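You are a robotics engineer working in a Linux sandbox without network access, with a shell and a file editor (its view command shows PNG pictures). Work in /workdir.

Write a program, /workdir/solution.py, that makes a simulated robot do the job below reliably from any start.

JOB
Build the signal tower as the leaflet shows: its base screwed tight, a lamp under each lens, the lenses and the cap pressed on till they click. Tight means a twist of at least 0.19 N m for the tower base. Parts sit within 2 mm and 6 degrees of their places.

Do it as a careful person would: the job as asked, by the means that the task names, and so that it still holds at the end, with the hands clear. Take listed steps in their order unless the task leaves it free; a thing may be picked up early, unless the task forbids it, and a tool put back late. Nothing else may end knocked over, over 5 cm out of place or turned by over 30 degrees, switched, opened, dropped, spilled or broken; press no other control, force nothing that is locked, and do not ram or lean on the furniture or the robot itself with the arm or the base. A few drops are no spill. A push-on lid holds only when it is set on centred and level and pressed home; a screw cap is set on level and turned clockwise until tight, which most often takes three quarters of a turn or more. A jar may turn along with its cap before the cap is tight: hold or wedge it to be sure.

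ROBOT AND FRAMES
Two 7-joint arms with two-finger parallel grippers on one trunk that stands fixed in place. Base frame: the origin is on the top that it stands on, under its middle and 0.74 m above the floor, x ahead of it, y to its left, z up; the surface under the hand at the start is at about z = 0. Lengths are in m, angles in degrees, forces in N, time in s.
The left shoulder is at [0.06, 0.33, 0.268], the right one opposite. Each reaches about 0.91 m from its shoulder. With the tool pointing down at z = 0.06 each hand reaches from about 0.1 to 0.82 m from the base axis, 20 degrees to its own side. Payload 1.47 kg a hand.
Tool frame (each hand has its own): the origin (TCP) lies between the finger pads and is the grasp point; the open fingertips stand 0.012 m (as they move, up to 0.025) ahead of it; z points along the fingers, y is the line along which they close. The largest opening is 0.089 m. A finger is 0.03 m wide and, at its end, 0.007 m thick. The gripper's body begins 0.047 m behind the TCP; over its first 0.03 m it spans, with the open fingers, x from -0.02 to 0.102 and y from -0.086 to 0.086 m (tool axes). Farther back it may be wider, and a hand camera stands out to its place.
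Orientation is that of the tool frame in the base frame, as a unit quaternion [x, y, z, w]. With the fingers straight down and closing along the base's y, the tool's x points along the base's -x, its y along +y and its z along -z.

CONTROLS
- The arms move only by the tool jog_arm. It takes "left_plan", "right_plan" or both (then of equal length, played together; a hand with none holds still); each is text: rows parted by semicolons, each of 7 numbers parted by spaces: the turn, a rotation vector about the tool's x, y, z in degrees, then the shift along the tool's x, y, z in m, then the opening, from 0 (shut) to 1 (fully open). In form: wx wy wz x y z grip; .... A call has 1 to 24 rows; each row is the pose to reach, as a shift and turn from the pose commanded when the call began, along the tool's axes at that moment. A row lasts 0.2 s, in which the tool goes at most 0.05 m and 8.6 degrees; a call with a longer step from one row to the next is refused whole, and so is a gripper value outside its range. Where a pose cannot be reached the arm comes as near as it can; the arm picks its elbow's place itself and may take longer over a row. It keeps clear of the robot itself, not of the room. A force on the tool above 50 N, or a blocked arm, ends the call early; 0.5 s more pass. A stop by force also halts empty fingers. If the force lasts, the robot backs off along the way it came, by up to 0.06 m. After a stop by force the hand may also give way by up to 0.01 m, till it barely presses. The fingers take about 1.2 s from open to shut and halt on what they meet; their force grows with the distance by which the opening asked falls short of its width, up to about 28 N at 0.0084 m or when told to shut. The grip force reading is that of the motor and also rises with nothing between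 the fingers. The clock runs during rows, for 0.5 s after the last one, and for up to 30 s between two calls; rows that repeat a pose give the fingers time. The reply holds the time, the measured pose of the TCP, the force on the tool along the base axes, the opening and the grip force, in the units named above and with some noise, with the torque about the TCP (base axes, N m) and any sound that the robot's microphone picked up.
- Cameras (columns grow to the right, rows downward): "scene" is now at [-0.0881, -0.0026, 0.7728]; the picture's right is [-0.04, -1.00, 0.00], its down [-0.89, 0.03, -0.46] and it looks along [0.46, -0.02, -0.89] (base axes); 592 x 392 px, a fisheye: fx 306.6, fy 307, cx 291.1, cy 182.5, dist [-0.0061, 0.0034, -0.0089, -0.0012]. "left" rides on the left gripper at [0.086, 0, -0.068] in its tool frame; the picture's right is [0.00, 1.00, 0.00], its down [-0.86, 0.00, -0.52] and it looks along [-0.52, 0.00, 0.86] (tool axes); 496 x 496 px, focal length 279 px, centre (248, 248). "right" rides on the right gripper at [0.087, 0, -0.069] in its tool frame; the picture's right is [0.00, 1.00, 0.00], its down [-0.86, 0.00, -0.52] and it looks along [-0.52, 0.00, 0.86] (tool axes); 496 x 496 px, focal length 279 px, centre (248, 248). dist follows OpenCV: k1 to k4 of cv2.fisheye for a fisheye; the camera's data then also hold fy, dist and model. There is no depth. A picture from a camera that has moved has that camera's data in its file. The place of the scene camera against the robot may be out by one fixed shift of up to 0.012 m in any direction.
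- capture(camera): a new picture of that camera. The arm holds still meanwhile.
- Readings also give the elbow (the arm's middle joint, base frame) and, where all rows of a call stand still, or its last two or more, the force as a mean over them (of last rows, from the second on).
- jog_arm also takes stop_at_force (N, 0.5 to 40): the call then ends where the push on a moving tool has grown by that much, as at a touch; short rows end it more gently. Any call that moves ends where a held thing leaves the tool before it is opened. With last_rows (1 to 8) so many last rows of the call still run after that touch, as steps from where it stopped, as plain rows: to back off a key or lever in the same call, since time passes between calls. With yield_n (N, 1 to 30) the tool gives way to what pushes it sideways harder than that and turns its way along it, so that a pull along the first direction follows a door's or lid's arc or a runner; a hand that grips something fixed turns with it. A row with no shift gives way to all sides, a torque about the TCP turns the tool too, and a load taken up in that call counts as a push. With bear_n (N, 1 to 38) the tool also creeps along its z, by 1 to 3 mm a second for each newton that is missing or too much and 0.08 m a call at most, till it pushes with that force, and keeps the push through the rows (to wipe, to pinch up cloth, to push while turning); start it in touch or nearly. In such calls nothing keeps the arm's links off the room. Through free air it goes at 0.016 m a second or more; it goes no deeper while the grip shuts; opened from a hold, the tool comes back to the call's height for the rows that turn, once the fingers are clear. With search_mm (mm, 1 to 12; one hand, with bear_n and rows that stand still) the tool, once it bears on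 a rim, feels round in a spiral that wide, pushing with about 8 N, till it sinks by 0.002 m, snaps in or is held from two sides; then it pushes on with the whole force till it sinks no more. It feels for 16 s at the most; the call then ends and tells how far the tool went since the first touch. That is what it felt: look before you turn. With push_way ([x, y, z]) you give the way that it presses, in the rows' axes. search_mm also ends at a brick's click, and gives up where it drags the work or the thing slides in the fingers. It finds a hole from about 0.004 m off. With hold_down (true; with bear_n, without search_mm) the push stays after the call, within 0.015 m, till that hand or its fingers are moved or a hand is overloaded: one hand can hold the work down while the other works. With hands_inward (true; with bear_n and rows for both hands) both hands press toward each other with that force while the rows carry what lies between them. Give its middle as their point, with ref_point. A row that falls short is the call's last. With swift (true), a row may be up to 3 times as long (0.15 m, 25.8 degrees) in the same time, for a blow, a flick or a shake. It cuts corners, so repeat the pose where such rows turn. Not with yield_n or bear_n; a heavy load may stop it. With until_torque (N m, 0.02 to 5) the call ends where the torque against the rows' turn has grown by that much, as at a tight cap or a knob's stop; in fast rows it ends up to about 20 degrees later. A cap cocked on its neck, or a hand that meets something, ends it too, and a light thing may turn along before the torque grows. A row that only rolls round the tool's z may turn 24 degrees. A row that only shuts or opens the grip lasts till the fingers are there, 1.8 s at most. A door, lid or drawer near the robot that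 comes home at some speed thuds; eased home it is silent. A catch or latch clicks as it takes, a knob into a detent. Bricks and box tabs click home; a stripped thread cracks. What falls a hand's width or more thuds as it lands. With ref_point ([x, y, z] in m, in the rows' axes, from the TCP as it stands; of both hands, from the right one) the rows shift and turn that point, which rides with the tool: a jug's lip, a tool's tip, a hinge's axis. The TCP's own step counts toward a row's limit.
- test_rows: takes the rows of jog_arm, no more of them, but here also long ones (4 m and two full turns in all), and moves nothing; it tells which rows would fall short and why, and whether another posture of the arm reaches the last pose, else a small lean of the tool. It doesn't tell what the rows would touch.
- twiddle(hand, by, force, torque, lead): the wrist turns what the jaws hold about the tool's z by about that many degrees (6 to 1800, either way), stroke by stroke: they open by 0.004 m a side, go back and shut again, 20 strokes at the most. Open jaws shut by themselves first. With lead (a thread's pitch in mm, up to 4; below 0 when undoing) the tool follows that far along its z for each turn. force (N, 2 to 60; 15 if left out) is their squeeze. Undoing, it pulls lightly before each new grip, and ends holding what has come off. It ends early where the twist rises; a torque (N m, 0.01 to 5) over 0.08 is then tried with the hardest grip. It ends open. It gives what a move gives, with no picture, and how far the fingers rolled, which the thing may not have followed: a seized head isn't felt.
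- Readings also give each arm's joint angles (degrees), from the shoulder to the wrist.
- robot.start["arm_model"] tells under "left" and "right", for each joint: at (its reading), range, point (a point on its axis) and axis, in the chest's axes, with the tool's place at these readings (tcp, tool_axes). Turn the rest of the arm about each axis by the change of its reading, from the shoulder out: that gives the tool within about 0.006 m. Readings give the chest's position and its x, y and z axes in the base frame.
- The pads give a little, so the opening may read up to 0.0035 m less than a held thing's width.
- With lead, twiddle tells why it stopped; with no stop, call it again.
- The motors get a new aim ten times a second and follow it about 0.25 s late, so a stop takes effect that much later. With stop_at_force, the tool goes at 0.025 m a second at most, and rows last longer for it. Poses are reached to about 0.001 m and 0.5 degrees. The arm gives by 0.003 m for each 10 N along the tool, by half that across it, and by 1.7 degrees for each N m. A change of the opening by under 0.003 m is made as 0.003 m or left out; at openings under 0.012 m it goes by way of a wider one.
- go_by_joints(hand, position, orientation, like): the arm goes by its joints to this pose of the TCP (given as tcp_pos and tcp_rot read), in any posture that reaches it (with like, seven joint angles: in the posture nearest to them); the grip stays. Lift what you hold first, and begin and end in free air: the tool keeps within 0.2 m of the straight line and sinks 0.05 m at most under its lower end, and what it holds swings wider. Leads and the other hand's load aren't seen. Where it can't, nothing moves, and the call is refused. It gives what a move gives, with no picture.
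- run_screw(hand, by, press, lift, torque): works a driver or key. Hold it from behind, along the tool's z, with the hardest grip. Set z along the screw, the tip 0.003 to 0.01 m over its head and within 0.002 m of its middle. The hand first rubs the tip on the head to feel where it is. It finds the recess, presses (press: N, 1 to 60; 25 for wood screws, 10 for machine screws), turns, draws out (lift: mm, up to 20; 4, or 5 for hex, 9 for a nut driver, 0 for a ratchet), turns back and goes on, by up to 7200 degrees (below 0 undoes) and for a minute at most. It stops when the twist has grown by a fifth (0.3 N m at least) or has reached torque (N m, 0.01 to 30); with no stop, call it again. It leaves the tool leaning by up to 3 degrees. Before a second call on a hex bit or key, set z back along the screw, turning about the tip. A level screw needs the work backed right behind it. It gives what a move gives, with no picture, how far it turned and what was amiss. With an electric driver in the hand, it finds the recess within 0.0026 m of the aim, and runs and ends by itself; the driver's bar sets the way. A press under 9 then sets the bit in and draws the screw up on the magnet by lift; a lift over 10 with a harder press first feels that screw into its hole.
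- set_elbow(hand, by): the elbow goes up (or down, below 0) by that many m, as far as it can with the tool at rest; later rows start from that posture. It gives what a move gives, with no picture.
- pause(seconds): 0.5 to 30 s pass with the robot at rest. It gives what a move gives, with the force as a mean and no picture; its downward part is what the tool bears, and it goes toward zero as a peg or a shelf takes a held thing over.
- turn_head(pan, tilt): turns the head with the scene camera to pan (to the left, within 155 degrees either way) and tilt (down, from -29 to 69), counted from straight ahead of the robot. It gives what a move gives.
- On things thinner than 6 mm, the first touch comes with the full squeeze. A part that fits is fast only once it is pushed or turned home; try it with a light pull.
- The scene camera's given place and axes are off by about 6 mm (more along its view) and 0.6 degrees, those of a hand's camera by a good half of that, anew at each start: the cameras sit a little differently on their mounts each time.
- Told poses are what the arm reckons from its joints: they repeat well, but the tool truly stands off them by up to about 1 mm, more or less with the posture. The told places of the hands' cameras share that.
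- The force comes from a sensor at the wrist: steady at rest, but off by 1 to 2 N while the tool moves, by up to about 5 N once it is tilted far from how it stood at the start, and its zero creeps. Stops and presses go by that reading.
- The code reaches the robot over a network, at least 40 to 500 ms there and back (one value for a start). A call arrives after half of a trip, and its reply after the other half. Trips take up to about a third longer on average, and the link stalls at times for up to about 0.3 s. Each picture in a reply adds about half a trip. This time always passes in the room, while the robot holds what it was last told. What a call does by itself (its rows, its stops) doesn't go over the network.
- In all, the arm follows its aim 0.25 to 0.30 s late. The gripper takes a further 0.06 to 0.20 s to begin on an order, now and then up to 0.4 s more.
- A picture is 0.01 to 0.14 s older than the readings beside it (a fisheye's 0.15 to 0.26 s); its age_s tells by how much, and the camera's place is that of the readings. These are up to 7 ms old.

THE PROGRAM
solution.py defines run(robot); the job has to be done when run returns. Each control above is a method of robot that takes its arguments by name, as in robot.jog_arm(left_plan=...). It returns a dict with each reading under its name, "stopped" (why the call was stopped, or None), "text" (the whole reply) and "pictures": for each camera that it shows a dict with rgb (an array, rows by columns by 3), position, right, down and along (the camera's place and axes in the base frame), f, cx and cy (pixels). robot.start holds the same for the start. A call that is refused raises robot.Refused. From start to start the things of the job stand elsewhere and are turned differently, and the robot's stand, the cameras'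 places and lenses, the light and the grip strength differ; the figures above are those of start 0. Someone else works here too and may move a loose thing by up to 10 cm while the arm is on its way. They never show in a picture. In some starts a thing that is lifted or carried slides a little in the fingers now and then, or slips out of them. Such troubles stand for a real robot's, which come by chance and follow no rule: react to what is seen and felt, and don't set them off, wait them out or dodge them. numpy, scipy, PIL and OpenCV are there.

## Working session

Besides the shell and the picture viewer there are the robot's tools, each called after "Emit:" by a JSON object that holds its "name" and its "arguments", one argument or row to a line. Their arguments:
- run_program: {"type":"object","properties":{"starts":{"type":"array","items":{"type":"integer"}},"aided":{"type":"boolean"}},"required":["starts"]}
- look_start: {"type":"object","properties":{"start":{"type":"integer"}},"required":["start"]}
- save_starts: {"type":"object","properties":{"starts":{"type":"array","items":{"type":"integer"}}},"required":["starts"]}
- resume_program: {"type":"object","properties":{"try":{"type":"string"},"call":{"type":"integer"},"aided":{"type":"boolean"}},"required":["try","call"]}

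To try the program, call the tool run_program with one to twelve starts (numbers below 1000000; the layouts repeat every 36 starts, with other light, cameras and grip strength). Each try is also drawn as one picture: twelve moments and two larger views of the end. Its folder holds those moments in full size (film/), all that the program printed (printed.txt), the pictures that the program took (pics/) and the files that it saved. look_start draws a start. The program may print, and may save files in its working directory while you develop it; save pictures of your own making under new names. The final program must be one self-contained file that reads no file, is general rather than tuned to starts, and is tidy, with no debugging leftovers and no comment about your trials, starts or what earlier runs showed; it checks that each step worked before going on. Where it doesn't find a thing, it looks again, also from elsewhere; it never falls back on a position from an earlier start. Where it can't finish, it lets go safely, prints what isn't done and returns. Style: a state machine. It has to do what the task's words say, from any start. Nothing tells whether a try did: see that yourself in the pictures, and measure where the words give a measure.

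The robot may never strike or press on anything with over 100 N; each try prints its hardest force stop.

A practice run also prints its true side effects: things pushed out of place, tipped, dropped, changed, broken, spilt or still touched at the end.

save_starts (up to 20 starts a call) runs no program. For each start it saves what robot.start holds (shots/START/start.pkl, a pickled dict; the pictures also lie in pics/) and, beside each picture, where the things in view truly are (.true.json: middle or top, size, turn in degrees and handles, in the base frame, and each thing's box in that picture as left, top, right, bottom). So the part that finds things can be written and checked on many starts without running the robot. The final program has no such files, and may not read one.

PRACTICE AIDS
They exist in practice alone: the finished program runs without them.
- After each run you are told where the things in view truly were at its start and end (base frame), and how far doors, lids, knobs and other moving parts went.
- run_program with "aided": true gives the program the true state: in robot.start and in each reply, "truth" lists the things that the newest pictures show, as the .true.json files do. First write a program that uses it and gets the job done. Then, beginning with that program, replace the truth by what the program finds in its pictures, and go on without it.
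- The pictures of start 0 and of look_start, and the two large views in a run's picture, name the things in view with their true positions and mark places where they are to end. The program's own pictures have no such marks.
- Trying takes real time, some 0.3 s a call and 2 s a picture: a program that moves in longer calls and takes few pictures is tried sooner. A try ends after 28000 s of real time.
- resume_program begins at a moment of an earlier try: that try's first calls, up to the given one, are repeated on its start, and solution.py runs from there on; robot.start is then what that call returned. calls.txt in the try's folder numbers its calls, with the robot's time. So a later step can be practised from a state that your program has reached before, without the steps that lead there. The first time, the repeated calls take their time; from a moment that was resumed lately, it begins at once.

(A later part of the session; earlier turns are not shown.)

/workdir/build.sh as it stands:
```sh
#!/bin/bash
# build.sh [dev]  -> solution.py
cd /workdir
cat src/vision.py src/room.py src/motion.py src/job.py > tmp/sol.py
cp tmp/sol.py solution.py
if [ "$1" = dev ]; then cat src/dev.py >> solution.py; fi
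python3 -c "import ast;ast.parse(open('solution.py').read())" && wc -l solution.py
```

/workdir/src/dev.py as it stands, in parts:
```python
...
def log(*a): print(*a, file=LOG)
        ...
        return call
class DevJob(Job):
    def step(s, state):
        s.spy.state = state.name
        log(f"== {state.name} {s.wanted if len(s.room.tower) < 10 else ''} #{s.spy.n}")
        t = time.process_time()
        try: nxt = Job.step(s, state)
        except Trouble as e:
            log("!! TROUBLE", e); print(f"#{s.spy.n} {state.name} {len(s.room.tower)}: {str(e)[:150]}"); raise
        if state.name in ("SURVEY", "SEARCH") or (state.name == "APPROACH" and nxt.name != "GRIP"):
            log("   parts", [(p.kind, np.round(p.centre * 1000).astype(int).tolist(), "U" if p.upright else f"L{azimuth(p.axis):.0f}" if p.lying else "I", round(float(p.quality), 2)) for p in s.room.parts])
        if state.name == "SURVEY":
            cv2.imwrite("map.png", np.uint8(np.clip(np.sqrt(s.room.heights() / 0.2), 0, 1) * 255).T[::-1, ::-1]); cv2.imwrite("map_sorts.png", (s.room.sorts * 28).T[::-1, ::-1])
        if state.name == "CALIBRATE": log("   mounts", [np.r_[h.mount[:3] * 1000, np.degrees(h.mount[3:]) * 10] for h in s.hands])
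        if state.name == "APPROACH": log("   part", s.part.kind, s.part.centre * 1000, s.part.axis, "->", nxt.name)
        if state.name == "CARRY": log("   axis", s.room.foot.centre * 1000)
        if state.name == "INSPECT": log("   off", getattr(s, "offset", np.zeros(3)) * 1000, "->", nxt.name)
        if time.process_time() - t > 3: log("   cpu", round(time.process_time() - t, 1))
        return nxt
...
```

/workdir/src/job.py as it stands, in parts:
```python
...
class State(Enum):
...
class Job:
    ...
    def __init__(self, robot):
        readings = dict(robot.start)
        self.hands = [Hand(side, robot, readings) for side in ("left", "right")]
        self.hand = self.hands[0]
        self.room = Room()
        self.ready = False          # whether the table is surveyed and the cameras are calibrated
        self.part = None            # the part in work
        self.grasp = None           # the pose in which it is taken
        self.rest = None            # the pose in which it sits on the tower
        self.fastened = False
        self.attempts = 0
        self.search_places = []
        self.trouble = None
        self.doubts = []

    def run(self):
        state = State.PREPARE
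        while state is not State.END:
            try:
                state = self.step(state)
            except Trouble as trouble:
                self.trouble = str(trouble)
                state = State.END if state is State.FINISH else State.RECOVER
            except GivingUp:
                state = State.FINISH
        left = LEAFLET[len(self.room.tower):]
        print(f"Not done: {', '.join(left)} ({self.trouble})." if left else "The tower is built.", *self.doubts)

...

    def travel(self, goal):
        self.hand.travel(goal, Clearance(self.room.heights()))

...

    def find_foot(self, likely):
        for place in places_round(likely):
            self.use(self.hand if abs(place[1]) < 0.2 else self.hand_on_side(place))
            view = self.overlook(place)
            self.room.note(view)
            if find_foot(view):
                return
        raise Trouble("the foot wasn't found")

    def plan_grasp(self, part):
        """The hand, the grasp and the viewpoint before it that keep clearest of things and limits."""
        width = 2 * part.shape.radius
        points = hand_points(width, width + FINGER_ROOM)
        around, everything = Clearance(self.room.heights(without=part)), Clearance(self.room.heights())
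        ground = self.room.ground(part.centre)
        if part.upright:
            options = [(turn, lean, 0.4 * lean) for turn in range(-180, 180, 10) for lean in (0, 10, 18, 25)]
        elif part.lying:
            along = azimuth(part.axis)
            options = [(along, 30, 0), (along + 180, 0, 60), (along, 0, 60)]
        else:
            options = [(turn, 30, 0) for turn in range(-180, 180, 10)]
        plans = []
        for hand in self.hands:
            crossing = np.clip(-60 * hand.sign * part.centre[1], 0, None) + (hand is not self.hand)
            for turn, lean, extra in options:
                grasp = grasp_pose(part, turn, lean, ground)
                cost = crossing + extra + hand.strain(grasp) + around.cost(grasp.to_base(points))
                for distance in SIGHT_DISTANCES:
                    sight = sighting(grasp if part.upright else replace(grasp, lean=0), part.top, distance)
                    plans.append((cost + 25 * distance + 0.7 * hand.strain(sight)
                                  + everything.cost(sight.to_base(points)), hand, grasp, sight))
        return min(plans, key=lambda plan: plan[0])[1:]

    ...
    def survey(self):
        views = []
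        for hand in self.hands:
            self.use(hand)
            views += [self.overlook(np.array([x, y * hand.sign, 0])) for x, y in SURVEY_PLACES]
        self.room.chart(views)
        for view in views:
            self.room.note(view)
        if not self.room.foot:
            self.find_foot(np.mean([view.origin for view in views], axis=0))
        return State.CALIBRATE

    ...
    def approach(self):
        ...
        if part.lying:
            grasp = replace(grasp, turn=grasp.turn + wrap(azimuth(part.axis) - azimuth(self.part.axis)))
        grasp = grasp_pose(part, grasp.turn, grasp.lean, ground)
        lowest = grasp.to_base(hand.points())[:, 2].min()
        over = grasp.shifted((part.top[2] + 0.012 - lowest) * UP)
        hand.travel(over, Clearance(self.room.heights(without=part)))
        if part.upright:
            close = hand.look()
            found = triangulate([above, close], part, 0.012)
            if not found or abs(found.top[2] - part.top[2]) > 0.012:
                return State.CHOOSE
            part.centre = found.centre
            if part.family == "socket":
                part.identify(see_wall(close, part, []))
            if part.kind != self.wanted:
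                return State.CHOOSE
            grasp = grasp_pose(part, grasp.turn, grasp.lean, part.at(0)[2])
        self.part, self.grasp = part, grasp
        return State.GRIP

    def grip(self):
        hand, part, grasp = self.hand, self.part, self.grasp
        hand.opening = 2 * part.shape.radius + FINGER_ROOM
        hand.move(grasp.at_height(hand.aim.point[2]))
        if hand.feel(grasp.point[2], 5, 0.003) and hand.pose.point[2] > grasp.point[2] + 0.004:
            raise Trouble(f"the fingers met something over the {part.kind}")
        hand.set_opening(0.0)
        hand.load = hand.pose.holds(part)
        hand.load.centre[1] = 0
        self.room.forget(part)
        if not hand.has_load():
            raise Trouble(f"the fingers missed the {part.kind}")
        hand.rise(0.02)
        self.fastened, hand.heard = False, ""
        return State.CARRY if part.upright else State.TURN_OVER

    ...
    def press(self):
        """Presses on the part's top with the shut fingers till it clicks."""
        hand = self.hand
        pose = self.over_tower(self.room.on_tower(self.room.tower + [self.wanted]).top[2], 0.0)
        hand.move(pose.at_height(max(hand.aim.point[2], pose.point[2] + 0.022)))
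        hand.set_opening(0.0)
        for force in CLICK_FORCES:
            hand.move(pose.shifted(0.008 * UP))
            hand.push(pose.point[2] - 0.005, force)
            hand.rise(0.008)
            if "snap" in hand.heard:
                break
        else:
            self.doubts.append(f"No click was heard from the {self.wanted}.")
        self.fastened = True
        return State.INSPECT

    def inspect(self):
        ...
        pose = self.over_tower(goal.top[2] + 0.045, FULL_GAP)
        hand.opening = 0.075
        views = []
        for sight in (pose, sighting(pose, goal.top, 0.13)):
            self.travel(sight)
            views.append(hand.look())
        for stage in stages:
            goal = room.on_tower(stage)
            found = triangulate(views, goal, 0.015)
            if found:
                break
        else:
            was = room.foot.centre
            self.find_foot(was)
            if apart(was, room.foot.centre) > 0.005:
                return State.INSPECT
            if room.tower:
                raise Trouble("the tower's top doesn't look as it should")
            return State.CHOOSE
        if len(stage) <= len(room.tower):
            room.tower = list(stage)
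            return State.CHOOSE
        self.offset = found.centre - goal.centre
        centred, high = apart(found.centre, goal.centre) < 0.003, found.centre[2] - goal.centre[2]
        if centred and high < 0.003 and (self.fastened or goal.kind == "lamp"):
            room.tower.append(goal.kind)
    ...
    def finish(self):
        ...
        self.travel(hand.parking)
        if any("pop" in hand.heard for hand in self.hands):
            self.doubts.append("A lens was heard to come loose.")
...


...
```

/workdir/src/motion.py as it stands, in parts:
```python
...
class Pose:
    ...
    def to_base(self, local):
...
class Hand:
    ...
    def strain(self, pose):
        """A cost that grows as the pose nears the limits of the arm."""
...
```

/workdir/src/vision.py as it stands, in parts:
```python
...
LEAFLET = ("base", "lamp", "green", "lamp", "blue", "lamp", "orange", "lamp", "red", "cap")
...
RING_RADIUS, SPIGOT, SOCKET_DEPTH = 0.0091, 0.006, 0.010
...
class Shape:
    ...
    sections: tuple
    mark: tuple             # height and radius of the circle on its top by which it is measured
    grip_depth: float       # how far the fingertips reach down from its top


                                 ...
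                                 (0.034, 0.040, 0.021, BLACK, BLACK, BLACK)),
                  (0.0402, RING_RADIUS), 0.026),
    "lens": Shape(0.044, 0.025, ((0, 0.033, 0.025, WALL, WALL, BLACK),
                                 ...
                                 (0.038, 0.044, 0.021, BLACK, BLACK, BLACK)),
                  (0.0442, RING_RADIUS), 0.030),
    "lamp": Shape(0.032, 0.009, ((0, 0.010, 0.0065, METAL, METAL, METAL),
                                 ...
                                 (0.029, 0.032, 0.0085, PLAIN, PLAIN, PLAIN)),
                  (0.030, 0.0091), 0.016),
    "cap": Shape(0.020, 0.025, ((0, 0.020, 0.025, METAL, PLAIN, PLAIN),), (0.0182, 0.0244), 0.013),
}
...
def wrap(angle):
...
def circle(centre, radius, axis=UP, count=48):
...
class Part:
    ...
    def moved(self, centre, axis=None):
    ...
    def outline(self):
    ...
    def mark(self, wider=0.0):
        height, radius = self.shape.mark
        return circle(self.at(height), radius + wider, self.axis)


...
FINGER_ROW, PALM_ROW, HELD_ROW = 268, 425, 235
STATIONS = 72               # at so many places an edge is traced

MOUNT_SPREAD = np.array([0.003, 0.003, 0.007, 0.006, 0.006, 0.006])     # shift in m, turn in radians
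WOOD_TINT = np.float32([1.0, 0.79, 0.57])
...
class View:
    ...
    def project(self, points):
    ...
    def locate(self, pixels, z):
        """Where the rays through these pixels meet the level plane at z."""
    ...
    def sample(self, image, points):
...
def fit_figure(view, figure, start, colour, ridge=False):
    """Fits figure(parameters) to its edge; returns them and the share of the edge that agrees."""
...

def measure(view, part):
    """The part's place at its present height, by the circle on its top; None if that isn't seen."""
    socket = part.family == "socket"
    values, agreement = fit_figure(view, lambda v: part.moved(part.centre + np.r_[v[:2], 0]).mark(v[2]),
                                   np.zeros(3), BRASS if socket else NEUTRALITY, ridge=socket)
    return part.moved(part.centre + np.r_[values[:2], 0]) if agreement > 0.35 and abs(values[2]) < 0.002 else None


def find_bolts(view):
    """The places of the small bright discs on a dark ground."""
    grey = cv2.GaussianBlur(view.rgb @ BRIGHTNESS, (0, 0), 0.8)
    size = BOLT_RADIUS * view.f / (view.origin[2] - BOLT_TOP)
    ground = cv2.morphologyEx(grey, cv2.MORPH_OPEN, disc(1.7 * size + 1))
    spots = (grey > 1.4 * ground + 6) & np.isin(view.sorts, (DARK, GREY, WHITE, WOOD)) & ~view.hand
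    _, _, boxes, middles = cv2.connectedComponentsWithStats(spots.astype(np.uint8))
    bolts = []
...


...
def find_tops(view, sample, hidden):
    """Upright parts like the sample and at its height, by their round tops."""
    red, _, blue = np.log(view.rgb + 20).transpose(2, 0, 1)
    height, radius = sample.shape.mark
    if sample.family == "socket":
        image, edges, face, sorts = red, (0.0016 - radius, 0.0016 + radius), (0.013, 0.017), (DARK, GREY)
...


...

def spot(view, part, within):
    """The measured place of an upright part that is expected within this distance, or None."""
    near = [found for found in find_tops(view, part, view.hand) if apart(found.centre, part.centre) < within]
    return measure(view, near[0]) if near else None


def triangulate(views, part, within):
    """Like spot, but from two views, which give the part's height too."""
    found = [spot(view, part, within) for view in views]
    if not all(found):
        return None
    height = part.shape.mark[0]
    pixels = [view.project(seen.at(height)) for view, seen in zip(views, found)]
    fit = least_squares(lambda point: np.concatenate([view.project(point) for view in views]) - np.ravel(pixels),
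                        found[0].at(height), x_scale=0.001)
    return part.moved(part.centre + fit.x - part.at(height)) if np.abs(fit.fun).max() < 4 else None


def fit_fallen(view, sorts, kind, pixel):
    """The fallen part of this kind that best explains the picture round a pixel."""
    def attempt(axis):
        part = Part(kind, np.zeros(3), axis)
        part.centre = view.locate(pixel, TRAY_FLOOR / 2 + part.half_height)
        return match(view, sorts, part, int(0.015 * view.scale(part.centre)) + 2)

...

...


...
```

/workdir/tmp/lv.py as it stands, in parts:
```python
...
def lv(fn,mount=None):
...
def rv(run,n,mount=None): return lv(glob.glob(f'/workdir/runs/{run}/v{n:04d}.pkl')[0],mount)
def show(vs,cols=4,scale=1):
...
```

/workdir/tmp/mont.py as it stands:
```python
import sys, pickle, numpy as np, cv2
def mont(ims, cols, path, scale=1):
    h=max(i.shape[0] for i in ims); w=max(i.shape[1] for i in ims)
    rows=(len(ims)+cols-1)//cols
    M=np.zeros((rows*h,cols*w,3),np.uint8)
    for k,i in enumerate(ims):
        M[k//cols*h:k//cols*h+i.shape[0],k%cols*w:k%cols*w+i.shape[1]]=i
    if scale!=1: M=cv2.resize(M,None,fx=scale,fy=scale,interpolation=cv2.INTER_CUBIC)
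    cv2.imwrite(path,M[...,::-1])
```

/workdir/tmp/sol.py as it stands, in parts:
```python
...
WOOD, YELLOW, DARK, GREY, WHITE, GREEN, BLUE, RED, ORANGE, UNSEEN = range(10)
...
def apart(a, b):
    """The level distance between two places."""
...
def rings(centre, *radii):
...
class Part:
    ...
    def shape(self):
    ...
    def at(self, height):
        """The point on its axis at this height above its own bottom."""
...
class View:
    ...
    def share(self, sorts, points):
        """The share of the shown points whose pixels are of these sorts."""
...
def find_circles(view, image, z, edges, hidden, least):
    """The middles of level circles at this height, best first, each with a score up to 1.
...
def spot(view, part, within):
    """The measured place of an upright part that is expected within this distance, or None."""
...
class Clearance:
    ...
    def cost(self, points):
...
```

```bash
cd /workdir/tmp && export OMP_NUM_THREADS=1 && cat > t1.py <<'E'
from lv import *
vs=[rv('024_start3',84),rv('024_start3',86),rv('024_start5',361),rv('024_start5',363)]
show(vs)
for pair,part in ((vs[:2],Part('lamp',np.array([.2587,.1797,.020]))),(vs[2:],Part('cap',np.array([.4041,.314,.010])))):
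    for v in pair:
        print([ (t['name'],t['centre']) for t in v.d['truth'] if apart(t['centre'],part.centre)<0.02])
        red,_,blue=np.log(v.rgb+20).transpose(2,0,1)
        h,r=part.shape.mark
        c=find_circles(v,blue-0.7*red,part.at(h)[2],(r,),v.hand,0.3)
        print([(round(float(s),2),(p*1000).round(1), v.share((GREY,WHITE),rings(p,.25*r,.7*r)), v.share((WHITE,),rings(p,part.shape.radius+.006))) for s,p in c if apart(p,part.centre)<0.02], spot(v,part,0.012))
E
python3 t1.py
```

```text
[('plug-in lamp', [0.26, 0.18, 0.02])]
[(0.99, array([258.7, 179.9,  34. ]), np.float64(1.0), np.float64(0.0))] Part(kind='lamp', centre=array([0.26, 0.18, 0.02]), axis=array([0., 0., 1.]), quality=np.float32(0.9933576), wall=array([0., 0., 0., 0., 0., 0., 0., 0., 0., 0.]))
[('plug-in lamp', [0.26, 0.18, 0.02])]
[(0.66, array([257. , 179.7,  34. ]), np.float64(1.0), np.float64(0.0)), (0.33, array([259. , 168.7,  34. ]), np.float64(0.16666666666666666), np.float64(0.2))] None
[('tower cap', [0.405, 0.311, 0.01])]
[(0.89, array([404.3, 312.8,  18.2]), np.float64(1.0), np.float64(0.0))] Part(kind='cap', centre=array([0.4 , 0.31, 0.01]), axis=array([0., 0., 1.]), quality=np.float32(0.8879858), wall=array([0., 0., 0., 0., 0., 0., 0., 0., 0., 0.]))
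[('tower cap', [0.405, 0.311, 0.01])]
[] None
```

View /workdir/tmp/a.png

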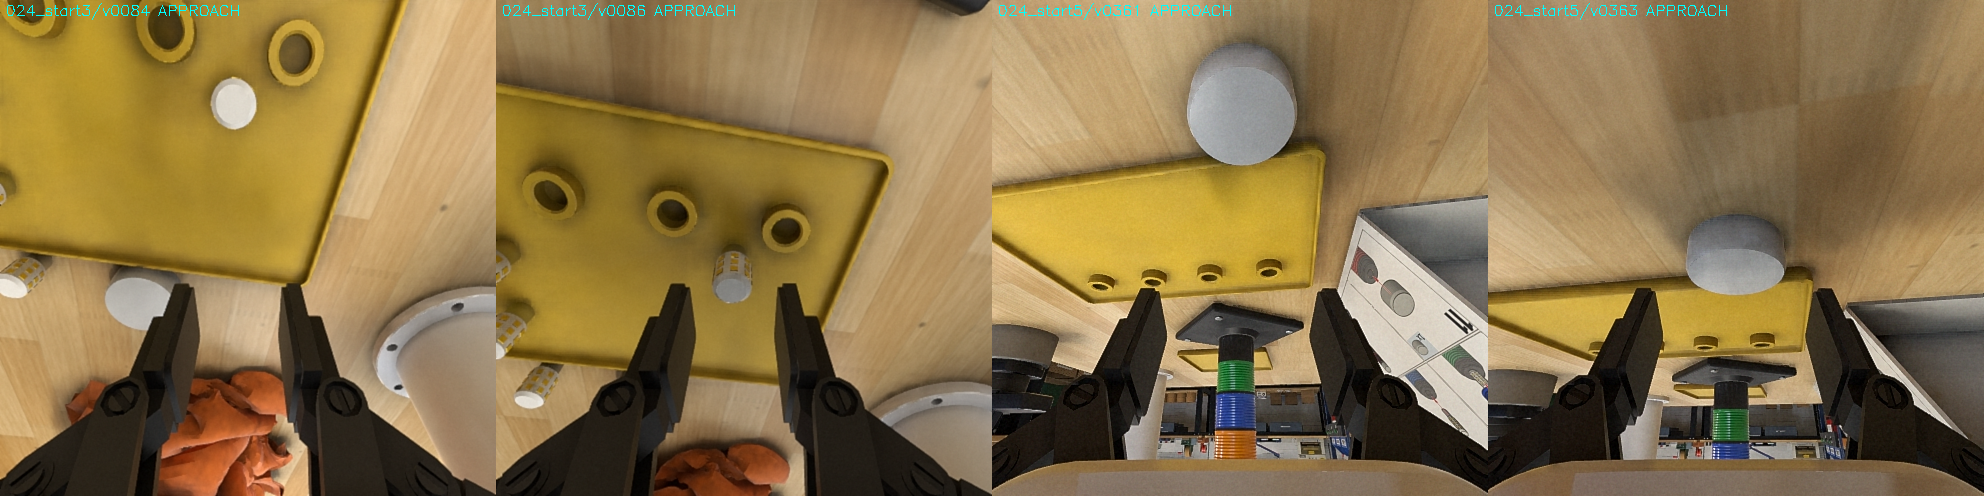

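```bash
cd /workdir && python3 - <<'E'
import re
p='src/vision.py'; s=open(p).read()
s=s.replace('''    mark: tuple             # height and radius of the circle on its top by which it is measured
''','''    mark: tuple             # top, bottom and radius of the figure by which it is measured
''')
s=s.replace("(0.0402, RING_RADIUS), 0.026)","(0.0402, 0.0402, RING_RADIUS), 0.026)").replace("(0.0442, RING_RADIUS), 0.030)","(0.0442, 0.0442, RING_RADIUS), 0.030)")
s=s.replace("(0.030, 0.0091), 0.016)","(0.031, 0.012, 0.0089), 0.016)").replace("(0.0182, 0.0244), 0.013)","(0.0182, 0.001, 0.0247), 0.013)")
s=s.replace('''        height, radius = self.shape.mark
        return circle(self.at(height), radius + wider, self.axis)
''','''        *heights, radius = self.shape.mark
        return np.vstack([circle(self.at(height), radius + wider, self.axis) for height in heights])
''')
s=s.replace('''    height, radius = sample.shape.mark
''','''    height, _, radius = sample.shape.mark
''')
old=s[s.index("def measure(view, part):"):s.index("def find_bolts")]
s=s.replace(old,'''def measure(view, part):
    """The part's place at its present height, by its brass ring or its outline.

    Its quality is the share of that edge which agrees.
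    """
    def placed(v):
        return part.moved(part.centre + np.r_[v[:2], 0])

    socket = part.family == "socket"
    values, agreement = fit_figure(view, lambda v: placed(v).mark(v[2]), np.zeros(3),
                                   BRASS if socket else NEUTRALITY, ridge=socket)
    return replace(placed(values), quality=agreement if abs(values[2]) < 0.002 else 0.0)


''')
old=s[s.index("def spot(view, part, within):"):s.index("def fit_fallen")]
s=s.replace(old,'''def spot(view, part, within):
    """The measured place of an upright part that is expected within this distance, or None."""
    near = [measure(view, found) for found in find_tops(view, part, view.hand)
            if apart(found.centre, part.centre) < within]
    return next((found for found in near if found.quality > LEAST_AGREEMENT), None)


def triangulate(above, aslant, part, within):
    """Like spot, with a second view that gives the part's height too."""
    first = spot(above, part, within)
    if not first:
        return None
    height = part.shape.mark[0]
    top = first.at(height)
    second = max((measure(aslant, first.moved(first.centre - top + above.locate(above.project(top), top[2] + rise)))
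                  for rise in np.arange(-0.010, 0.0141, 0.002)), key=lambda found: found.quality)
    pixels = np.r_[above.project(top), aslant.project(second.at(height))]
    fit = least_squares(lambda point: np.r_[above.project(point), aslant.project(point)] - pixels, top, x_scale=0.001)
    if second.quality < LEAST_AGREEMENT or np.abs(fit.fun).max() > 4:
        return None
    return replace(second, centre=first.centre - top + fit.x)


''')
s=s.replace('''STATIONS = 72               # at so many places an edge is traced
''','''STATIONS = 72               # at so many places an edge is traced
LEAST_AGREEMENT = 0.35
''')
open(p,'w').write(s)
p='src/job.py'; s=open(p).read()
s=s.replace("triangulate([above, close], part","triangulate(above, close, part").replace("triangulate(views, goal","triangulate(*views, goal")
open(p,'w').write(s)
E
./build.sh dev; cd tmp; cat > t2.py <<'E'
from lv import *
import time
KN = {'plug-in lamp':'lamp','tower cap':'cap','tower base':'base','green lens':'green','blue lens':'blue','red lens':'red','orange lens':'orange'}
def pairs(run):
    fs=sorted(glob.glob(f'/workdir/runs/{run}/v*.pkl')); ds=[pickle.load(open(f,'rb')) for f in fs]; seen=set()
    for i in range(len(fs)-1):
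        a,b=ds[i],ds[i+1]
        if a['state']==b['state'] in('APPROACH','INSPECT') and int(fs[i+1][-8:-4])-int(fs[i][-8:-4])<=3 and i not in seen and a['truth']:
            seen.add(i+1); yield lv(fs[i]),lv(fs[i+1])
if __name__=='__main__':
  for run in sys.argv[1:]:
    last=None
    for a,b in pairs(run):
        kind=LEAFLET[len(a.d['tower'])]
        ref=b.d['pos'] if a.d['state']=='APPROACH' else a.d['pos']
        ts=[t for t in a.d['truth'] if KN.get(t['name'])==kind]
        if not ts: continue
        t=min(ts,key=lambda t:np.linalg.norm(np.array(t['centre'])-ref+[0,0,.05]))
        if last==(kind,tuple(t['centre'])): continue
        last=(kind,tuple(t['centre']))
        part=Part(kind,np.array(t['centre'])+[.002,-.002,.003]); t0=time.time()
        f=triangulate(a,b,part,0.012); s=spot(a,Part(kind,np.array(t['centre'])),0.012)
        print(a.fn[-18:-4],a.d['state'][:4],a.d['side'][0],f'{kind:6}',f and (np.round((f.centre-t['centre'])*1000,1),round(f.quality,2)),'| above',s and (np.round((s.centre-t['centre'])*1000,1)[:2],round(s.quality,2)),round(time.time()-t0,1))
E
OMP_NUM_THREADS=1 python3 t2.py 024_start1 024_start3 024_start5 | sed 's/array//g; s/np.float64//g'
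```

```text
1649 solution.py
4_start1/v0040 APPR l base   (([-1. ,  0.9, -0.4]), (1.0)) | above (([-0.8,  0.9]), (1.0)) 0.5
4_start1/v0079 INSP l base   (([-1.2,  0.1,  0.2]), (1.0)) | above (([-1.4,  0.2]), (1.0)) 0.6
4_start1/v0083 APPR l lamp   (([-1. ,  0.8, -1.4]), (0.88)) | above (([-1. ,  0.7]), (1.0)) 0.5
4_start1/v0109 INSP l lamp   (([-1. ,  1.1, -0.4]), (0.96)) | above (([-1.1,  0.7]), (0.76)) 0.6
4_start1/v0114 APPR r green  (([ 0.2, -0.8,  0.3]), (1.0)) | above (([ 0.2, -0.9]), (1.0)) 0.5
4_start1/v0150 INSP r green  (([-0. , -1.2,  0.1]), (1.0)) | above (([-0.1, -1.3]), (1.0)) 0.5
4_start1/v0156 APPR l lamp   (([-1.1,  0.6, -0.5]), (0.86)) | above (([-1. ,  0.7]), (0.85)) 0.5
4_start1/v0176 INSP l lamp   (([-1.5, -0.1, -0.4]), (1.0)) | above (([-1.3, -0.4]), (0.75)) 0.6
4_start1/v0181 APPR r blue   (([-0.1, -1.1, -0.1]), (1.0)) | above (([-0.2, -1.1]), (1.0)) 0.5
4_start1/v0218 INSP r blue   (([ 0.2, -1.5, -0. ]), (1.0)) | above (([ 0.1, -1.4]), (1.0)) 0.5
4_start1/v0223 APPR l lamp   (([-1.5,  0.9, -0.8]), (0.81)) | above (([-1.4,  1. ]), (0.88)) 0.5
4_start1/v0243 INSP l lamp   (([-1.5,  0.7,  0.1]), (1.0)) | above (([-1.5,  0.7]), (0.74)) 0.6
4_start1/v0248 APPR r orange (([-0.2, -1.2,  0.1]), (1.0)) | above (([-0.3, -1.3]), (1.0)) 0.6
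4_start1/v0288 INSP r orange (([ 0.2, -1. ,  0.5]), (1.0)) | above (([-0.1, -1.2]), (1.0)) 0.5
4_start1/v0293 APPR l lamp   (([-1.1, -0. , -0.7]), (0.85)) | above (([-0.8,  0. ]), (0.88)) 0.5
4_start1/v0313 INSP l lamp   (([-1.6,  1.1, -0. ]), (1.0)) | above (([-1.6,  1. ]), (0.72)) 0.5
4_start1/v0318 APPR r red    (([-0.1, -0.8, -0.2]), (1.0)) | above (([-0.1, -0.8]), (1.0)) 0.5
4_start1/v0356 INSP r red    (([ 0.2, -1.3, -0.9]), (1.0)) | above (([ 0.6, -0.9]), (1.0)) 0.5
4_start1/v0361 APPR l cap    (([-1.1,  0.7, -0.3]), (0.64)) | above (([-1. ,  0.7]), (0.83)) 0.7
4_start1/v0400 INSP l cap    (([-1.1,  0.5, -2. ]), (0.85)) | above (([-1.3, -1.1]), (0.99)) 0.6
4_start3/v0040 APPR l base   (([-1.4,  0.1, -0.3]), (1.0)) | above (([-1.1,  0.1]), (1.0)) 0.5
4_start3/v0076 INSP l base   (([-1.4,  0.2, -0.4]), (1.0)) | above (([-1.1, -0.3]), (1.0)) 0.5
4_start3/v0080 APPR l lamp   (([-1.6, -0.1, -1.1]), (0.89)) | above (([-1.2, -0.1]), (1.0)) 0.4
4_start5/v0040 APPR l base   (([-0.2,  1.6,  0.1]), (1.0)) | above (([-0.2,  1.6]), (1.0)) 0.5
4_start5/v0070 INSP l base   (([-0.6,  2. , -0.5]), (1.0)) | above (([-0.2,  2.1]), (1.0)) 0.5
4_start5/v0074 APPR l lamp   (([-0.4,  1.6, -0.8]), (0.85)) | above (([-0.3,  1.6]), (1.0)) 0.5
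4_start5/v0094 INSP l lamp   (([-0.1,  2.2, -1. ]), (0.94)) | above (([0.3, 1.6]), (0.76)) 0.5
4_start5/v0099 APPR r green  (([-0.4, -0.2,  0.1]), (1.0)) | above (([-0.4, -0.2]), (1.0)) 0.5
4_start5/v0137 INSP r green  (([-0.8,  0.4,  0.2]), (1.0)) | above (([-0.9,  0.3]), (1.0)) 0.5
4_start5/v0142 APPR l lamp   (([ 0.1,  2.3, -1.5]), (0.83)) | above (([-0.2,  2.3]), (0.96)) 0.5
4_start5/v0162 INSP l lamp   (([-0.1,  2.3, -0.3]), (1.0)) | above (([0., 2.]), (0.75)) 0.6
4_start5/v0167 APPR r blue   (([-0.7, -0.2,  0. ]), (1.0)) | above (([-0.5, -0.2]), (1.0)) 0.5
4_start5/v0206 INSP r blue   (([-1. ,  0.4,  0.1]), (1.0)) | above (([-1.2,  0.4]), (1.0)) 0.5
4_start5/v0211 APPR l lamp   (([-0.8,  2.1, -1.4]), (0.82)) | above (([-0.6,  2.2]), (1.0)) 0.6
4_start5/v0237 INSP l lamp   (([-0.5,  1.6, -0. ]), (0.99)) | above (([-0.4,  1.6]), (0.72)) 0.6
4_start5/v0242 APPR r orange (([-0.6,  0.1, -0.3]), (1.0)) | above (([-0.6,  0.1]), (1.0)) 0.5
4_start5/v0281 INSP r orange (([-0.9,  0.5,  0.1]), (1.0)) | above (([-1. ,  0.3]), (1.0)) 0.5
4_start5/v0286 APPR l lamp   (([-0.9,  1.5, -0.9]), (0.79)) | above (([-0.7,  1.2]), (0.74)) 0.6
4_start5/v0306 INSP l lamp   (([-0.6,  2.1,  0.2]), (0.97)) | above (([-0.5,  2.1]), (0.68)) 0.6
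4_start5/v0311 APPR r red    (([-1. ,  0. , -0.4]), (1.0)) | above (([-0.9, -0.1]), (1.0)) 0.5
4_start5/v0352 INSP r red    (([-0.9,  0.3, -0.4]), (1.0)) | above (([-0.7,  0.6]), (1.0)) 0.5
4_start5/v0357 APPR l cap    (([-0.3,  2.1, -0.4]), (0.82)) | above (([-0.3,  2.5]), (0.89)) 0.6
```

```bash
cd /workdir && python3 - <<'E'
p='src/vision.py'; s=open(p).read()
s=s.replace("(0.031, 0.012, 0.0089), 0.016)","(0.0303, 0.011, 0.0089), 0.016)")
open(p,'w').write(s)
p='src/job.py'; s=open(p).read()
def rep(a,b,n=1):
    global s
    assert s.count(a)>=1,a
    s=s.replace(a,b)
rep("def find_foot(self, likely)","def seek_foot(self, likely)")
rep("self.find_foot(","self.seek_foot(")
rep('''        self.attempts = 0
        self.search_places''','''        self.attempts = 0
        self.failed_turns = []      # turns of the tool from which the part wasn't seen well
        self.clicks = 0             # how many had been heard when the part was taken
        self.search_places''')
rep('''                cost = crossing + extra + hand.strain(grasp) + around.cost(grasp.to_base(points))
''','''                cost = (crossing + extra + hand.strain(grasp) + around.cost(grasp.to_base(points))
                        + sum(5 for failed in self.failed_turns if abs(wrap(turn - failed)) < 25))
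''')
rep('''            if not found or abs(found.top[2] - part.top[2]) > 0.012:
                return State.CHOOSE
''','''            if not found:
                self.failed_turns.append(grasp.turn)
                self.trouble = f"the {part.kind} couldn't be measured"
                return State.CHOOSE
''')
rep('''        self.fastened, hand.heard = False, ""
''','''        self.fastened, self.failed_turns, self.clicks = False, [], self.heard("snap")
''')
rep('''            if "snap" in hand.heard:''','''            if self.heard("snap") > self.clicks:''')
rep('''        if any("pop" in hand.heard for hand in self.hands):''','''        if self.heard("pop"):''')
rep('''    def travel(self, goal):
''','''    def heard(self, sound):
        return sum(hand.heard.count(sound) for hand in self.hands)

    def travel(self, goal):
''')
rep('''        self.offset = found.centre - goal.centre
''','')
rep('''            except GivingUp:
                state = State.FINISH
''','''            except GivingUp:
                state = State.END if state is State.FINISH else State.FINISH
''')
open(p,'w').write(s)
p='src/dev.py'; s=open(p).read()
rep('''log("   off", getattr(s, "offset", np.zeros(3)) * 1000, "->", nxt.name)''','''log("   found", LAST and (LAST[-1] and (LAST[-1].kind, LAST[-1].centre * 1000)), "axis", s.room.foot.centre * 1000, "->", nxt.name)''')
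rep('''class DevJob(Job):''','''LAST, _tri = [], triangulate
def triangulate(*a):
    LAST.append(_tri(*a)); return LAST[-1]
class DevJob(Job):''')
open(p,'w').write(s)
E
./build.sh dev
```

```text
1659 solution.py
```

Emit:
{"name": "run_program", "arguments": {
  "starts": [2,4,8,13,22,25],
  "aided": true
}}

```text
start 2: the program ran to its end; ended at 1021 s after 526 calls; force stops 0; side effects: none; picture: runs/025_start2/film.png
truly, at the start (base frame, m): weighted tower foot middle [0.317, 0.037, 0.017], turned 64.0 degrees; plug-in lamp middle [0.322, 0.384, 0.009], turned -10.0 degrees; plug-in lamp middle [0.254, 0.198, 0.02], turned -149.0 degrees; plug-in lamp middle [0.372, 0.362, 0.016], turned 43.0 degrees; plug-in lamp middle [0.405, 0.208, 0.02], turned -90.0 degrees; tower base middle [0.254, 0.265, 0.024], turned -101.0 degrees; green lens middle [0.344, -0.201, 0.026], turned 107.0 degrees; blue lens middle [0.428, -0.234, 0.022], turned 136.0 degrees; orange lens middle [0.256, -0.217, 0.026], turned -4.0 degrees; red lens middle [0.248, -0.123, 0.026], turned 111.0 degrees; tower cap middle [0.387, 0.294, 0.014], turned -159.0 degrees; lamp tray middle [0.321, 0.25, 0.007], turned -90.0 degrees; signal tower leaflet middle [0.56, 0.074, 0.133], turned -90.0 degrees; box of terminals middle [0.748, -0.119, 0.215], turned -90.0 degrees; lens tray middle [0.291, -0.17, 0.006], turned -90.0 degrees; box of terminals middle [0.748, -0.117, 0.165], turned -91.0 degrees
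truly, at the end (base frame, m): weighted tower foot middle [0.316, 0.038, 0.017], turned 64.0 degrees; plug-in lamp middle [0.4, 0.421, 0.009], turned -10.0 degrees; tower base middle [0.316, 0.038, 0.04], turned -127.0 degrees; green lens middle [0.316, 0.038, 0.076], turned 127.0 degrees; blue lens middle [0.316, 0.038, 0.114], turned 166.0 degrees; orange lens middle [0.316, 0.038, 0.152], turned -4.0 degrees; red lens middle [0.248, -0.123, 0.026], turned 111.0 degrees; tower cap middle [0.387, 0.294, 0.014], turned -159.0 degrees; orange work t-shirt middle [0.273, 0.569, 0.04], its own corners (two of the hem, then the upper outer ends) [[0.151, 0.572, 0.002], [0.282, 0.581, 0.002], [0.175, 0.456, 0.009], [0.188, 0.633, 0.001]], the middle of its top edge [0.388, 0.543, 0.005], 14% lying open; lamp tray middle [0.321, 0.25, 0.007], turned -90.0 degrees; lens tray middle [0.291, -0.17, 0.006], turned -90.0 degrees
#44 GRIP 0: the fingers met something over the base
Not done: lamp, red, cap (the fingers met something over the base).
calls 526 time 1020.8

start 4: the program ran to its end; ended at 1657 s after 787 calls; force stops 0; side effects: none; picture: runs/025_start4/film.png
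truly, at the start (base frame, m): weighted tower foot middle [0.217, 0.001, 0.017], turned 51.0 degrees; plug-in lamp middle [0.369, 0.177, 0.02], turned 76.0 degrees; plug-in lamp middle [0.206, 0.147, 0.02], turned -12.0 degrees; plug-in lamp middle [0.353, 0.313, 0.016], turned 146.0 degrees; plug-in lamp middle [0.413, 0.334, 0.009], turned -1.0 degrees; tower base middle [0.166, 0.235, 0.02], turned 0.0 degrees; green lens middle [0.332, -0.261, 0.026], turned 90.0 degrees; blue lens middle [0.25, -0.179, 0.026], turned 90.0 degrees; orange lens middle [0.332, -0.179, 0.026], turned 90.0 degrees; red lens middle [0.25, -0.261, 0.026], turned 90.0 degrees; tower cap middle [0.408, 0.235, 0.014], turned 175.0 degrees; signal tower leaflet middle [0.558, 0.02, 0.133], turned -90.0 degrees; lens tray middle [0.291, -0.22, 0.006], turned -90.0 degrees; lamp tray middle [0.321, 0.2, 0.007], turned -90.0 degrees; box of crimp lugs middle [0.738, -0.015, 0.2], turned -91.0 degrees; box of terminals middle [0.748, -0.169, 0.215], turned -90.0 degrees
truly, at the end (base frame, m): weighted tower foot middle [0.214, 0.007, 0.017], turned 52.0 degrees; tower base middle [0.214, 0.007, 0.04], turned -39.0 degrees; green lens middle [0.201, -0.01, 0.077], turned 115.0 degrees; blue lens middle [0.187, -0.029, 0.107], turned 115.0 degrees; orange lens middle [0.172, -0.048, 0.136], turned 126.0 degrees; red lens middle [0.158, -0.067, 0.166], turned 131.0 degrees; tower cap middle [0.148, -0.08, 0.186], turned -113.0 degrees; orange work t-shirt middle [0.273, 0.519, 0.04], its own corners (two of the hem, then the upper outer ends) [[0.151, 0.522, 0.002], [0.282, 0.531, 0.002], [0.176, 0.406, 0.009], [0.188, 0.583, 0.001]], the middle of its top edge [0.388, 0.493, 0.005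], 14% lying open; lens tray middle [0.291, -0.22, 0.006], turned -90.0 degrees; lamp tray middle [0.321, 0.2, 0.007], turned -90.0 degrees
#140 SEAT 0: the base doesn't go on
#612 SEAT 9: the cap doesn't go on
#615 PUT_DOWN 9: the left arm was stopped: stopped in row 7 (left hand): the held thing left the tool; the commanded pose is now the measured one
#625 INSPECT 9: the tower's top doesn't look as it should
#634 INSPECT 9: the tower's top doesn't look as it should
#643 INSPECT 9: the tower's top doesn't look as it should
#652 INSPECT 9: the tower's top doesn't look as it should
#661 INSPECT 9: the tower's top doesn't look as it should
#671 INSPECT 9: the tower's top doesn't look as it should
#681 INSPECT 9: the tower's top doesn't look as it should
#690 INSPECT 9: the tower's top doesn't look as it should
#700 INSPECT 9: the tower's top doesn't look as it should
#710 INSPECT 9: the tower's top doesn't look as it should
#720 INSPECT 9: the tower's top doesn't look as it should
#730 INSPECT 9: the tower's top doesn't look as it should
#740 INSPECT 9: the tower's top doesn't look as it should
#749 INSPECT 9: the tower's top doesn't look as it should
#759 INSPECT 9: the tower's top doesn't look as it should
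#768 INSPECT 9: the tower's top doesn't look as it should
#777 INSPECT 9: the tower's top doesn't look as it should
#786 INSPECT 9: the tower's top doesn't look as it should
Not done: cap (the tower's top doesn't look as it should). A lens was heard to come loose.
calls 787 time 1656.9

start 8: the program ran to its end; ended at 888 s after 438 calls; force stops 0; side effects: none; picture: runs/025_start8/film.png
truly, at the start (base frame, m): weighted tower foot middle [0.192, 0.092, 0.017], turned 124.0 degrees; plug-in lamp middle [0.327, 0.303, 0.02], turned 143.0 degrees; plug-in lamp middle [0.247, 0.274, 0.02], turned -30.0 degrees; plug-in lamp middle [0.303, 0.349, 0.02], turned 96.0 degrees; plug-in lamp middle [0.33, 0.413, 0.016], turned 42.0 degrees; tower base middle [0.227, 0.417, 0.02], turned 109.0 degrees; green lens middle [0.332, -0.161, 0.026], turned 90.0 degrees; blue lens middle [0.415, -0.175, 0.022], turned -99.0 degrees; orange lens middle [0.332, -0.079, 0.026], turned 90.0 degrees; red lens middle [0.256, -0.127, 0.026], turned -103.0 degrees; tower cap middle [0.384, 0.342, 0.014], turned 86.0 degrees; signal tower leaflet middle [0.569, 0.079, 0.133], turned -91.0 degrees; box of terminals middle [0.748, -0.069, 0.215], turned -90.0 degrees; box of crimp lugs middle [0.738, 0.085, 0.2], turned -91.0 degrees; box of crimp lugs middle [0.832, 0.086, 0.2], turned -91.0 degrees; box of wood screws middle [0.733, 0.226, 0.17], turned -91.0 degrees
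truly, at the end (base frame, m): weighted tower foot middle [0.193, 0.092, 0.017], turned 124.0 degrees; tower base middle [0.193, 0.092, 0.04], turned -122.0 degrees; green lens middle [0.193, 0.093, 0.076], turned -170.0 degrees; blue lens middle [0.193, 0.092, 0.114], turned -29.0 degrees; orange lens middle [0.193, 0.092, 0.152], turned 101.0 degrees; red lens middle [0.193, 0.092, 0.19], turned -103.0 degrees; tower cap middle [0.193, 0.092, 0.216], turned -24.0 degrees; lamp tray middle [0.321, 0.3, 0.007], turned -90.0 degrees; orange work t-shirt middle [0.273, 0.619, 0.04], its own corners (two of the hem, then the upper outer ends) [[0.151, 0.622, 0.002], [0.282, 0.631, 0.002], [0.175, 0.506, 0.009], [0.188, 0.683, 0.001]], the middle of its top edge [0.388, 0.593, 0.005], 14% lying open; lens tray middle [0.291, -0.12, 0.006], turned -90.0 degrees; box of wall plugs middle [0.743, -0.383, 0.26], turned -90.0 degrees
#69 SCREW 0: the left arm fell short
The tower is built. A lens was heard to come loose.
calls 438 time 887.6

start 13: the program ran to its end; ended at 1134 s after 573 calls; force stops 0; side effects: none; picture: runs/025_start13/film.png
truly, at the start (base frame, m): weighted tower foot middle [0.2, 0.053, 0.017], turned -167.0 degrees; plug-in lamp middle [0.209, 0.239, 0.02], turned -155.0 degrees; plug-in lamp middle [0.277, 0.36, 0.016], turned -103.0 degrees; plug-in lamp middle [0.256, 0.217, 0.02], turned -119.0 degrees; plug-in lamp middle [0.254, 0.291, 0.02], turned 59.0 degrees; tower base middle [0.167, 0.304, 0.024], turned -4.0 degrees; green lens middle [0.355, -0.158, 0.022], turned -141.0 degrees; blue lens middle [0.195, -0.139, 0.026], turned -161.0 degrees; orange lens middle [0.282, -0.129, 0.026], turned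 90.0 degrees; red lens middle [0.2, -0.211, 0.026], turned 90.0 degrees; tower cap middle [0.318, 0.258, 0.014], turned 91.0 degrees; box of wall plugs middle [0.693, -0.436, 0.18], turned -91.0 degrees; box of wall plugs middle [0.693, -0.433, 0.26], turned -90.0 degrees; box of terminals middle [0.698, -0.119, 0.215], turned -90.0 degrees; box of terminals middle [0.698, -0.117, 0.165], turned -91.0 degrees; box of terminals middle [0.698, -0.582, 0.165], turned -91.0 degrees
truly, at the end (base frame, m): weighted tower foot middle [0.2, 0.053, 0.017], turned -167.0 degrees; tower base middle [0.2, 0.053, 0.04], turned -7.0 degrees; green lens middle [0.2, 0.053, 0.076], turned -32.0 degrees; blue lens middle [0.2, 0.053, 0.114], turned -161.0 degrees; orange lens middle [0.2, 0.053, 0.152], turned 100.0 degrees; red lens middle [0.2, 0.053, 0.191], turned 89.0 degrees; tower cap middle [0.2, 0.053, 0.217], turned 41.0 degrees; orange work t-shirt middle [0.223, 0.569, 0.04], its own corners (two of the hem, then the upper outer ends) [[0.101, 0.572, 0.002], [0.232, 0.581, 0.002], [0.125, 0.456, 0.009], [0.138, 0.633, 0.001]], the middle of its top edge [0.338, 0.543, 0.005], 14% lying open; lamp tray middle [0.253, 0.246, 0.007], turned -92.0 degrees; box of wall plugs middle [0.693, -0.433, 0.26], turned -90.0 degrees; lens tray middle [0.241, -0.17, 0.006], turned -90.0 degrees; box of wall plugs middle [0.693, -0.436, 0.18], turned -91.0 degrees; box of crimp lugs middle [0.688, 0.467, 0.16], turned -91.0 degrees; box of terminals middle [0.698, 0.315, 0.165], turned -89.0 degrees; box of wood screws middle [0.683, 0.594, 0.23], turned -91.0 degrees
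#43 APPROACH 0: the left arm fell short
#247 SEAT 2: the green doesn't go on
The tower is built.
calls 573 time 1133.4

start 22: the program ran to its end; ended at 1095 s after 545 calls; force stops 0; side effects: none; picture: runs/025_start22/film.png
truly, at the start (base frame, m): weighted tower foot middle [0.343, -0.024, 0.017], turned 130.0 degrees; plug-in lamp middle [0.389, 0.331, 0.009], turned -169.0 degrees; plug-in lamp middle [0.274, 0.166, 0.02], turned -156.0 degrees; plug-in lamp middle [0.352, 0.184, 0.02], turned -60.0 degrees; plug-in lamp middle [0.398, 0.188, 0.02], turned 173.0 degrees; tower base middle [0.149, 0.209, 0.02], turned -63.0 degrees; green lens middle [0.31, -0.273, 0.026], turned 94.0 degrees; blue lens middle [0.416, -0.207, 0.022], turned -11.0 degrees; orange lens middle [0.243, -0.173, 0.026], turned -103.0 degrees; red lens middle [0.235, -0.269, 0.026], turned -148.0 degrees; tower cap middle [0.338, 0.248, 0.014], turned -80.0 degrees; signal tower leaflet middle [0.561, -0.01, 0.133], turned -90.0 degrees; lamp tray middle [0.321, 0.2, 0.007], turned -90.0 degrees; lens tray middle [0.291, -0.22, 0.006], turned -90.0 degrees; box of terminals middle [0.748, -0.169, 0.215], turned -90.0 degrees; box of crimp lugs middle [0.738, -0.015, 0.2], turned -91.0 degrees
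truly, at the end (base frame, m): weighted tower foot middle [0.343, -0.024, 0.017], turned 129.0 degrees; tower base middle [0.343, -0.024, 0.04], turned -57.0 degrees; green lens middle [0.343, -0.024, 0.076], turned 165.0 degrees; blue lens middle [0.343, -0.024, 0.114], turned 69.0 degrees; orange lens middle [0.343, -0.024, 0.152], turned -118.0 degrees; red lens middle [0.343, -0.024, 0.191], turned -138.0 degrees; tower cap middle [0.342, -0.024, 0.218], turned -59.0 degrees; orange work t-shirt middle [0.273, 0.519, 0.04], its own corners (two of the hem, then the upper outer ends) [[0.151, 0.522, 0.002], [0.282, 0.531, 0.002], [0.175, 0.406, 0.009], [0.187, 0.583, 0.001]], the middle of its top edge [0.388, 0.493, 0.005], 14% lying open; lens tray middle [0.291, -0.22, 0.006], turned -90.0 degrees; lamp tray middle [0.321, 0.2, 0.007], turned -90.0 degrees
#212 SEAT 2: the green doesn't go on
The tower is built.
calls 545 time 1095.1

start 25: the program ran to its end; ended at 872 s after 419 calls; force stops 0; side effects: none; picture: runs/025_start25/film.png
truly, at the start (base frame, m): weighted tower foot middle [0.18, 0.049, 0.017], turned 130.0 degrees; plug-in lamp middle [0.275, 0.198, 0.02], turned 104.0 degrees; plug-in lamp middle [0.307, 0.27, 0.02], turned -166.0 degrees; plug-in lamp middle [0.236, 0.362, 0.016], turned -171.0 degrees; plug-in lamp middle [0.298, 0.345, 0.016], turned 51.0 degrees; tower base middle [0.193, 0.277, 0.024], turned -27.0 degrees; green lens middle [0.369, -0.152, 0.022], turned 97.0 degrees; blue lens middle [0.248, -0.124, 0.026], turned 41.0 degrees; orange lens middle [0.287, -0.222, 0.026], turned -111.0 degrees; red lens middle [0.187, -0.212, 0.026], turned 102.0 degrees; tower cap middle [0.366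, 0.305, 0.014], turned -141.0 degrees; signal tower leaflet middle [0.511, 0.04, 0.133], turned -90.0 degrees; box of terminals middle [0.698, -0.119, 0.215], turned -90.0 degrees; box of crimp lugs middle [0.688, 0.035, 0.2], turned -91.0 degrees; box of crimp lugs middle [0.688, 0.467, 0.16], turned -91.0 degrees; box of wood screws middle [0.683, 0.594, 0.23], turned -91.0 degrees
truly, at the end (base frame, m): weighted tower foot middle [0.18, 0.049, 0.017], turned 129.0 degrees; tower base middle [0.18, 0.049, 0.04], turned -30.0 degrees; green lens middle [0.18, 0.049, 0.076], turned 97.0 degrees; blue lens middle [0.18, 0.049, 0.114], turned 70.0 degrees; orange lens middle [0.18, 0.049, 0.152], turned -69.0 degrees; red lens middle [0.18, 0.049, 0.191], turned 112.0 degrees; tower cap middle [0.18, 0.049, 0.217], turned -151.0 degrees; orange work t-shirt middle [0.222, 0.569, 0.04], its own corners (two of the hem, then the upper outer ends) [[0.101, 0.572, 0.002], [0.232, 0.581, 0.002], [0.125, 0.456, 0.009], [0.137, 0.633, 0.001]], the middle of its top edge [0.338, 0.543, 0.005], 14% lying open; lamp tray middle [0.271, 0.25, 0.007], turned -90.0 degrees; box of wall plugs middle [0.693, -0.433, 0.26], turned -90.0 degrees; lens tray middle [0.241, -0.17, 0.006], turned -90.0 degrees; box of wall plugs middle [0.693, -0.436, 0.18], turned -91.0 degrees; box of crimp lugs middle [0.688, 0.467, 0.16], turned -91.0 degrees; box of terminals middle [0.698, 0.315, 0.165], turned -89.0 degrees; box of wood screws middle [0.683, 0.594, 0.23], turned -91.0 degrees
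The tower is built.
calls 419 time 872.2
```

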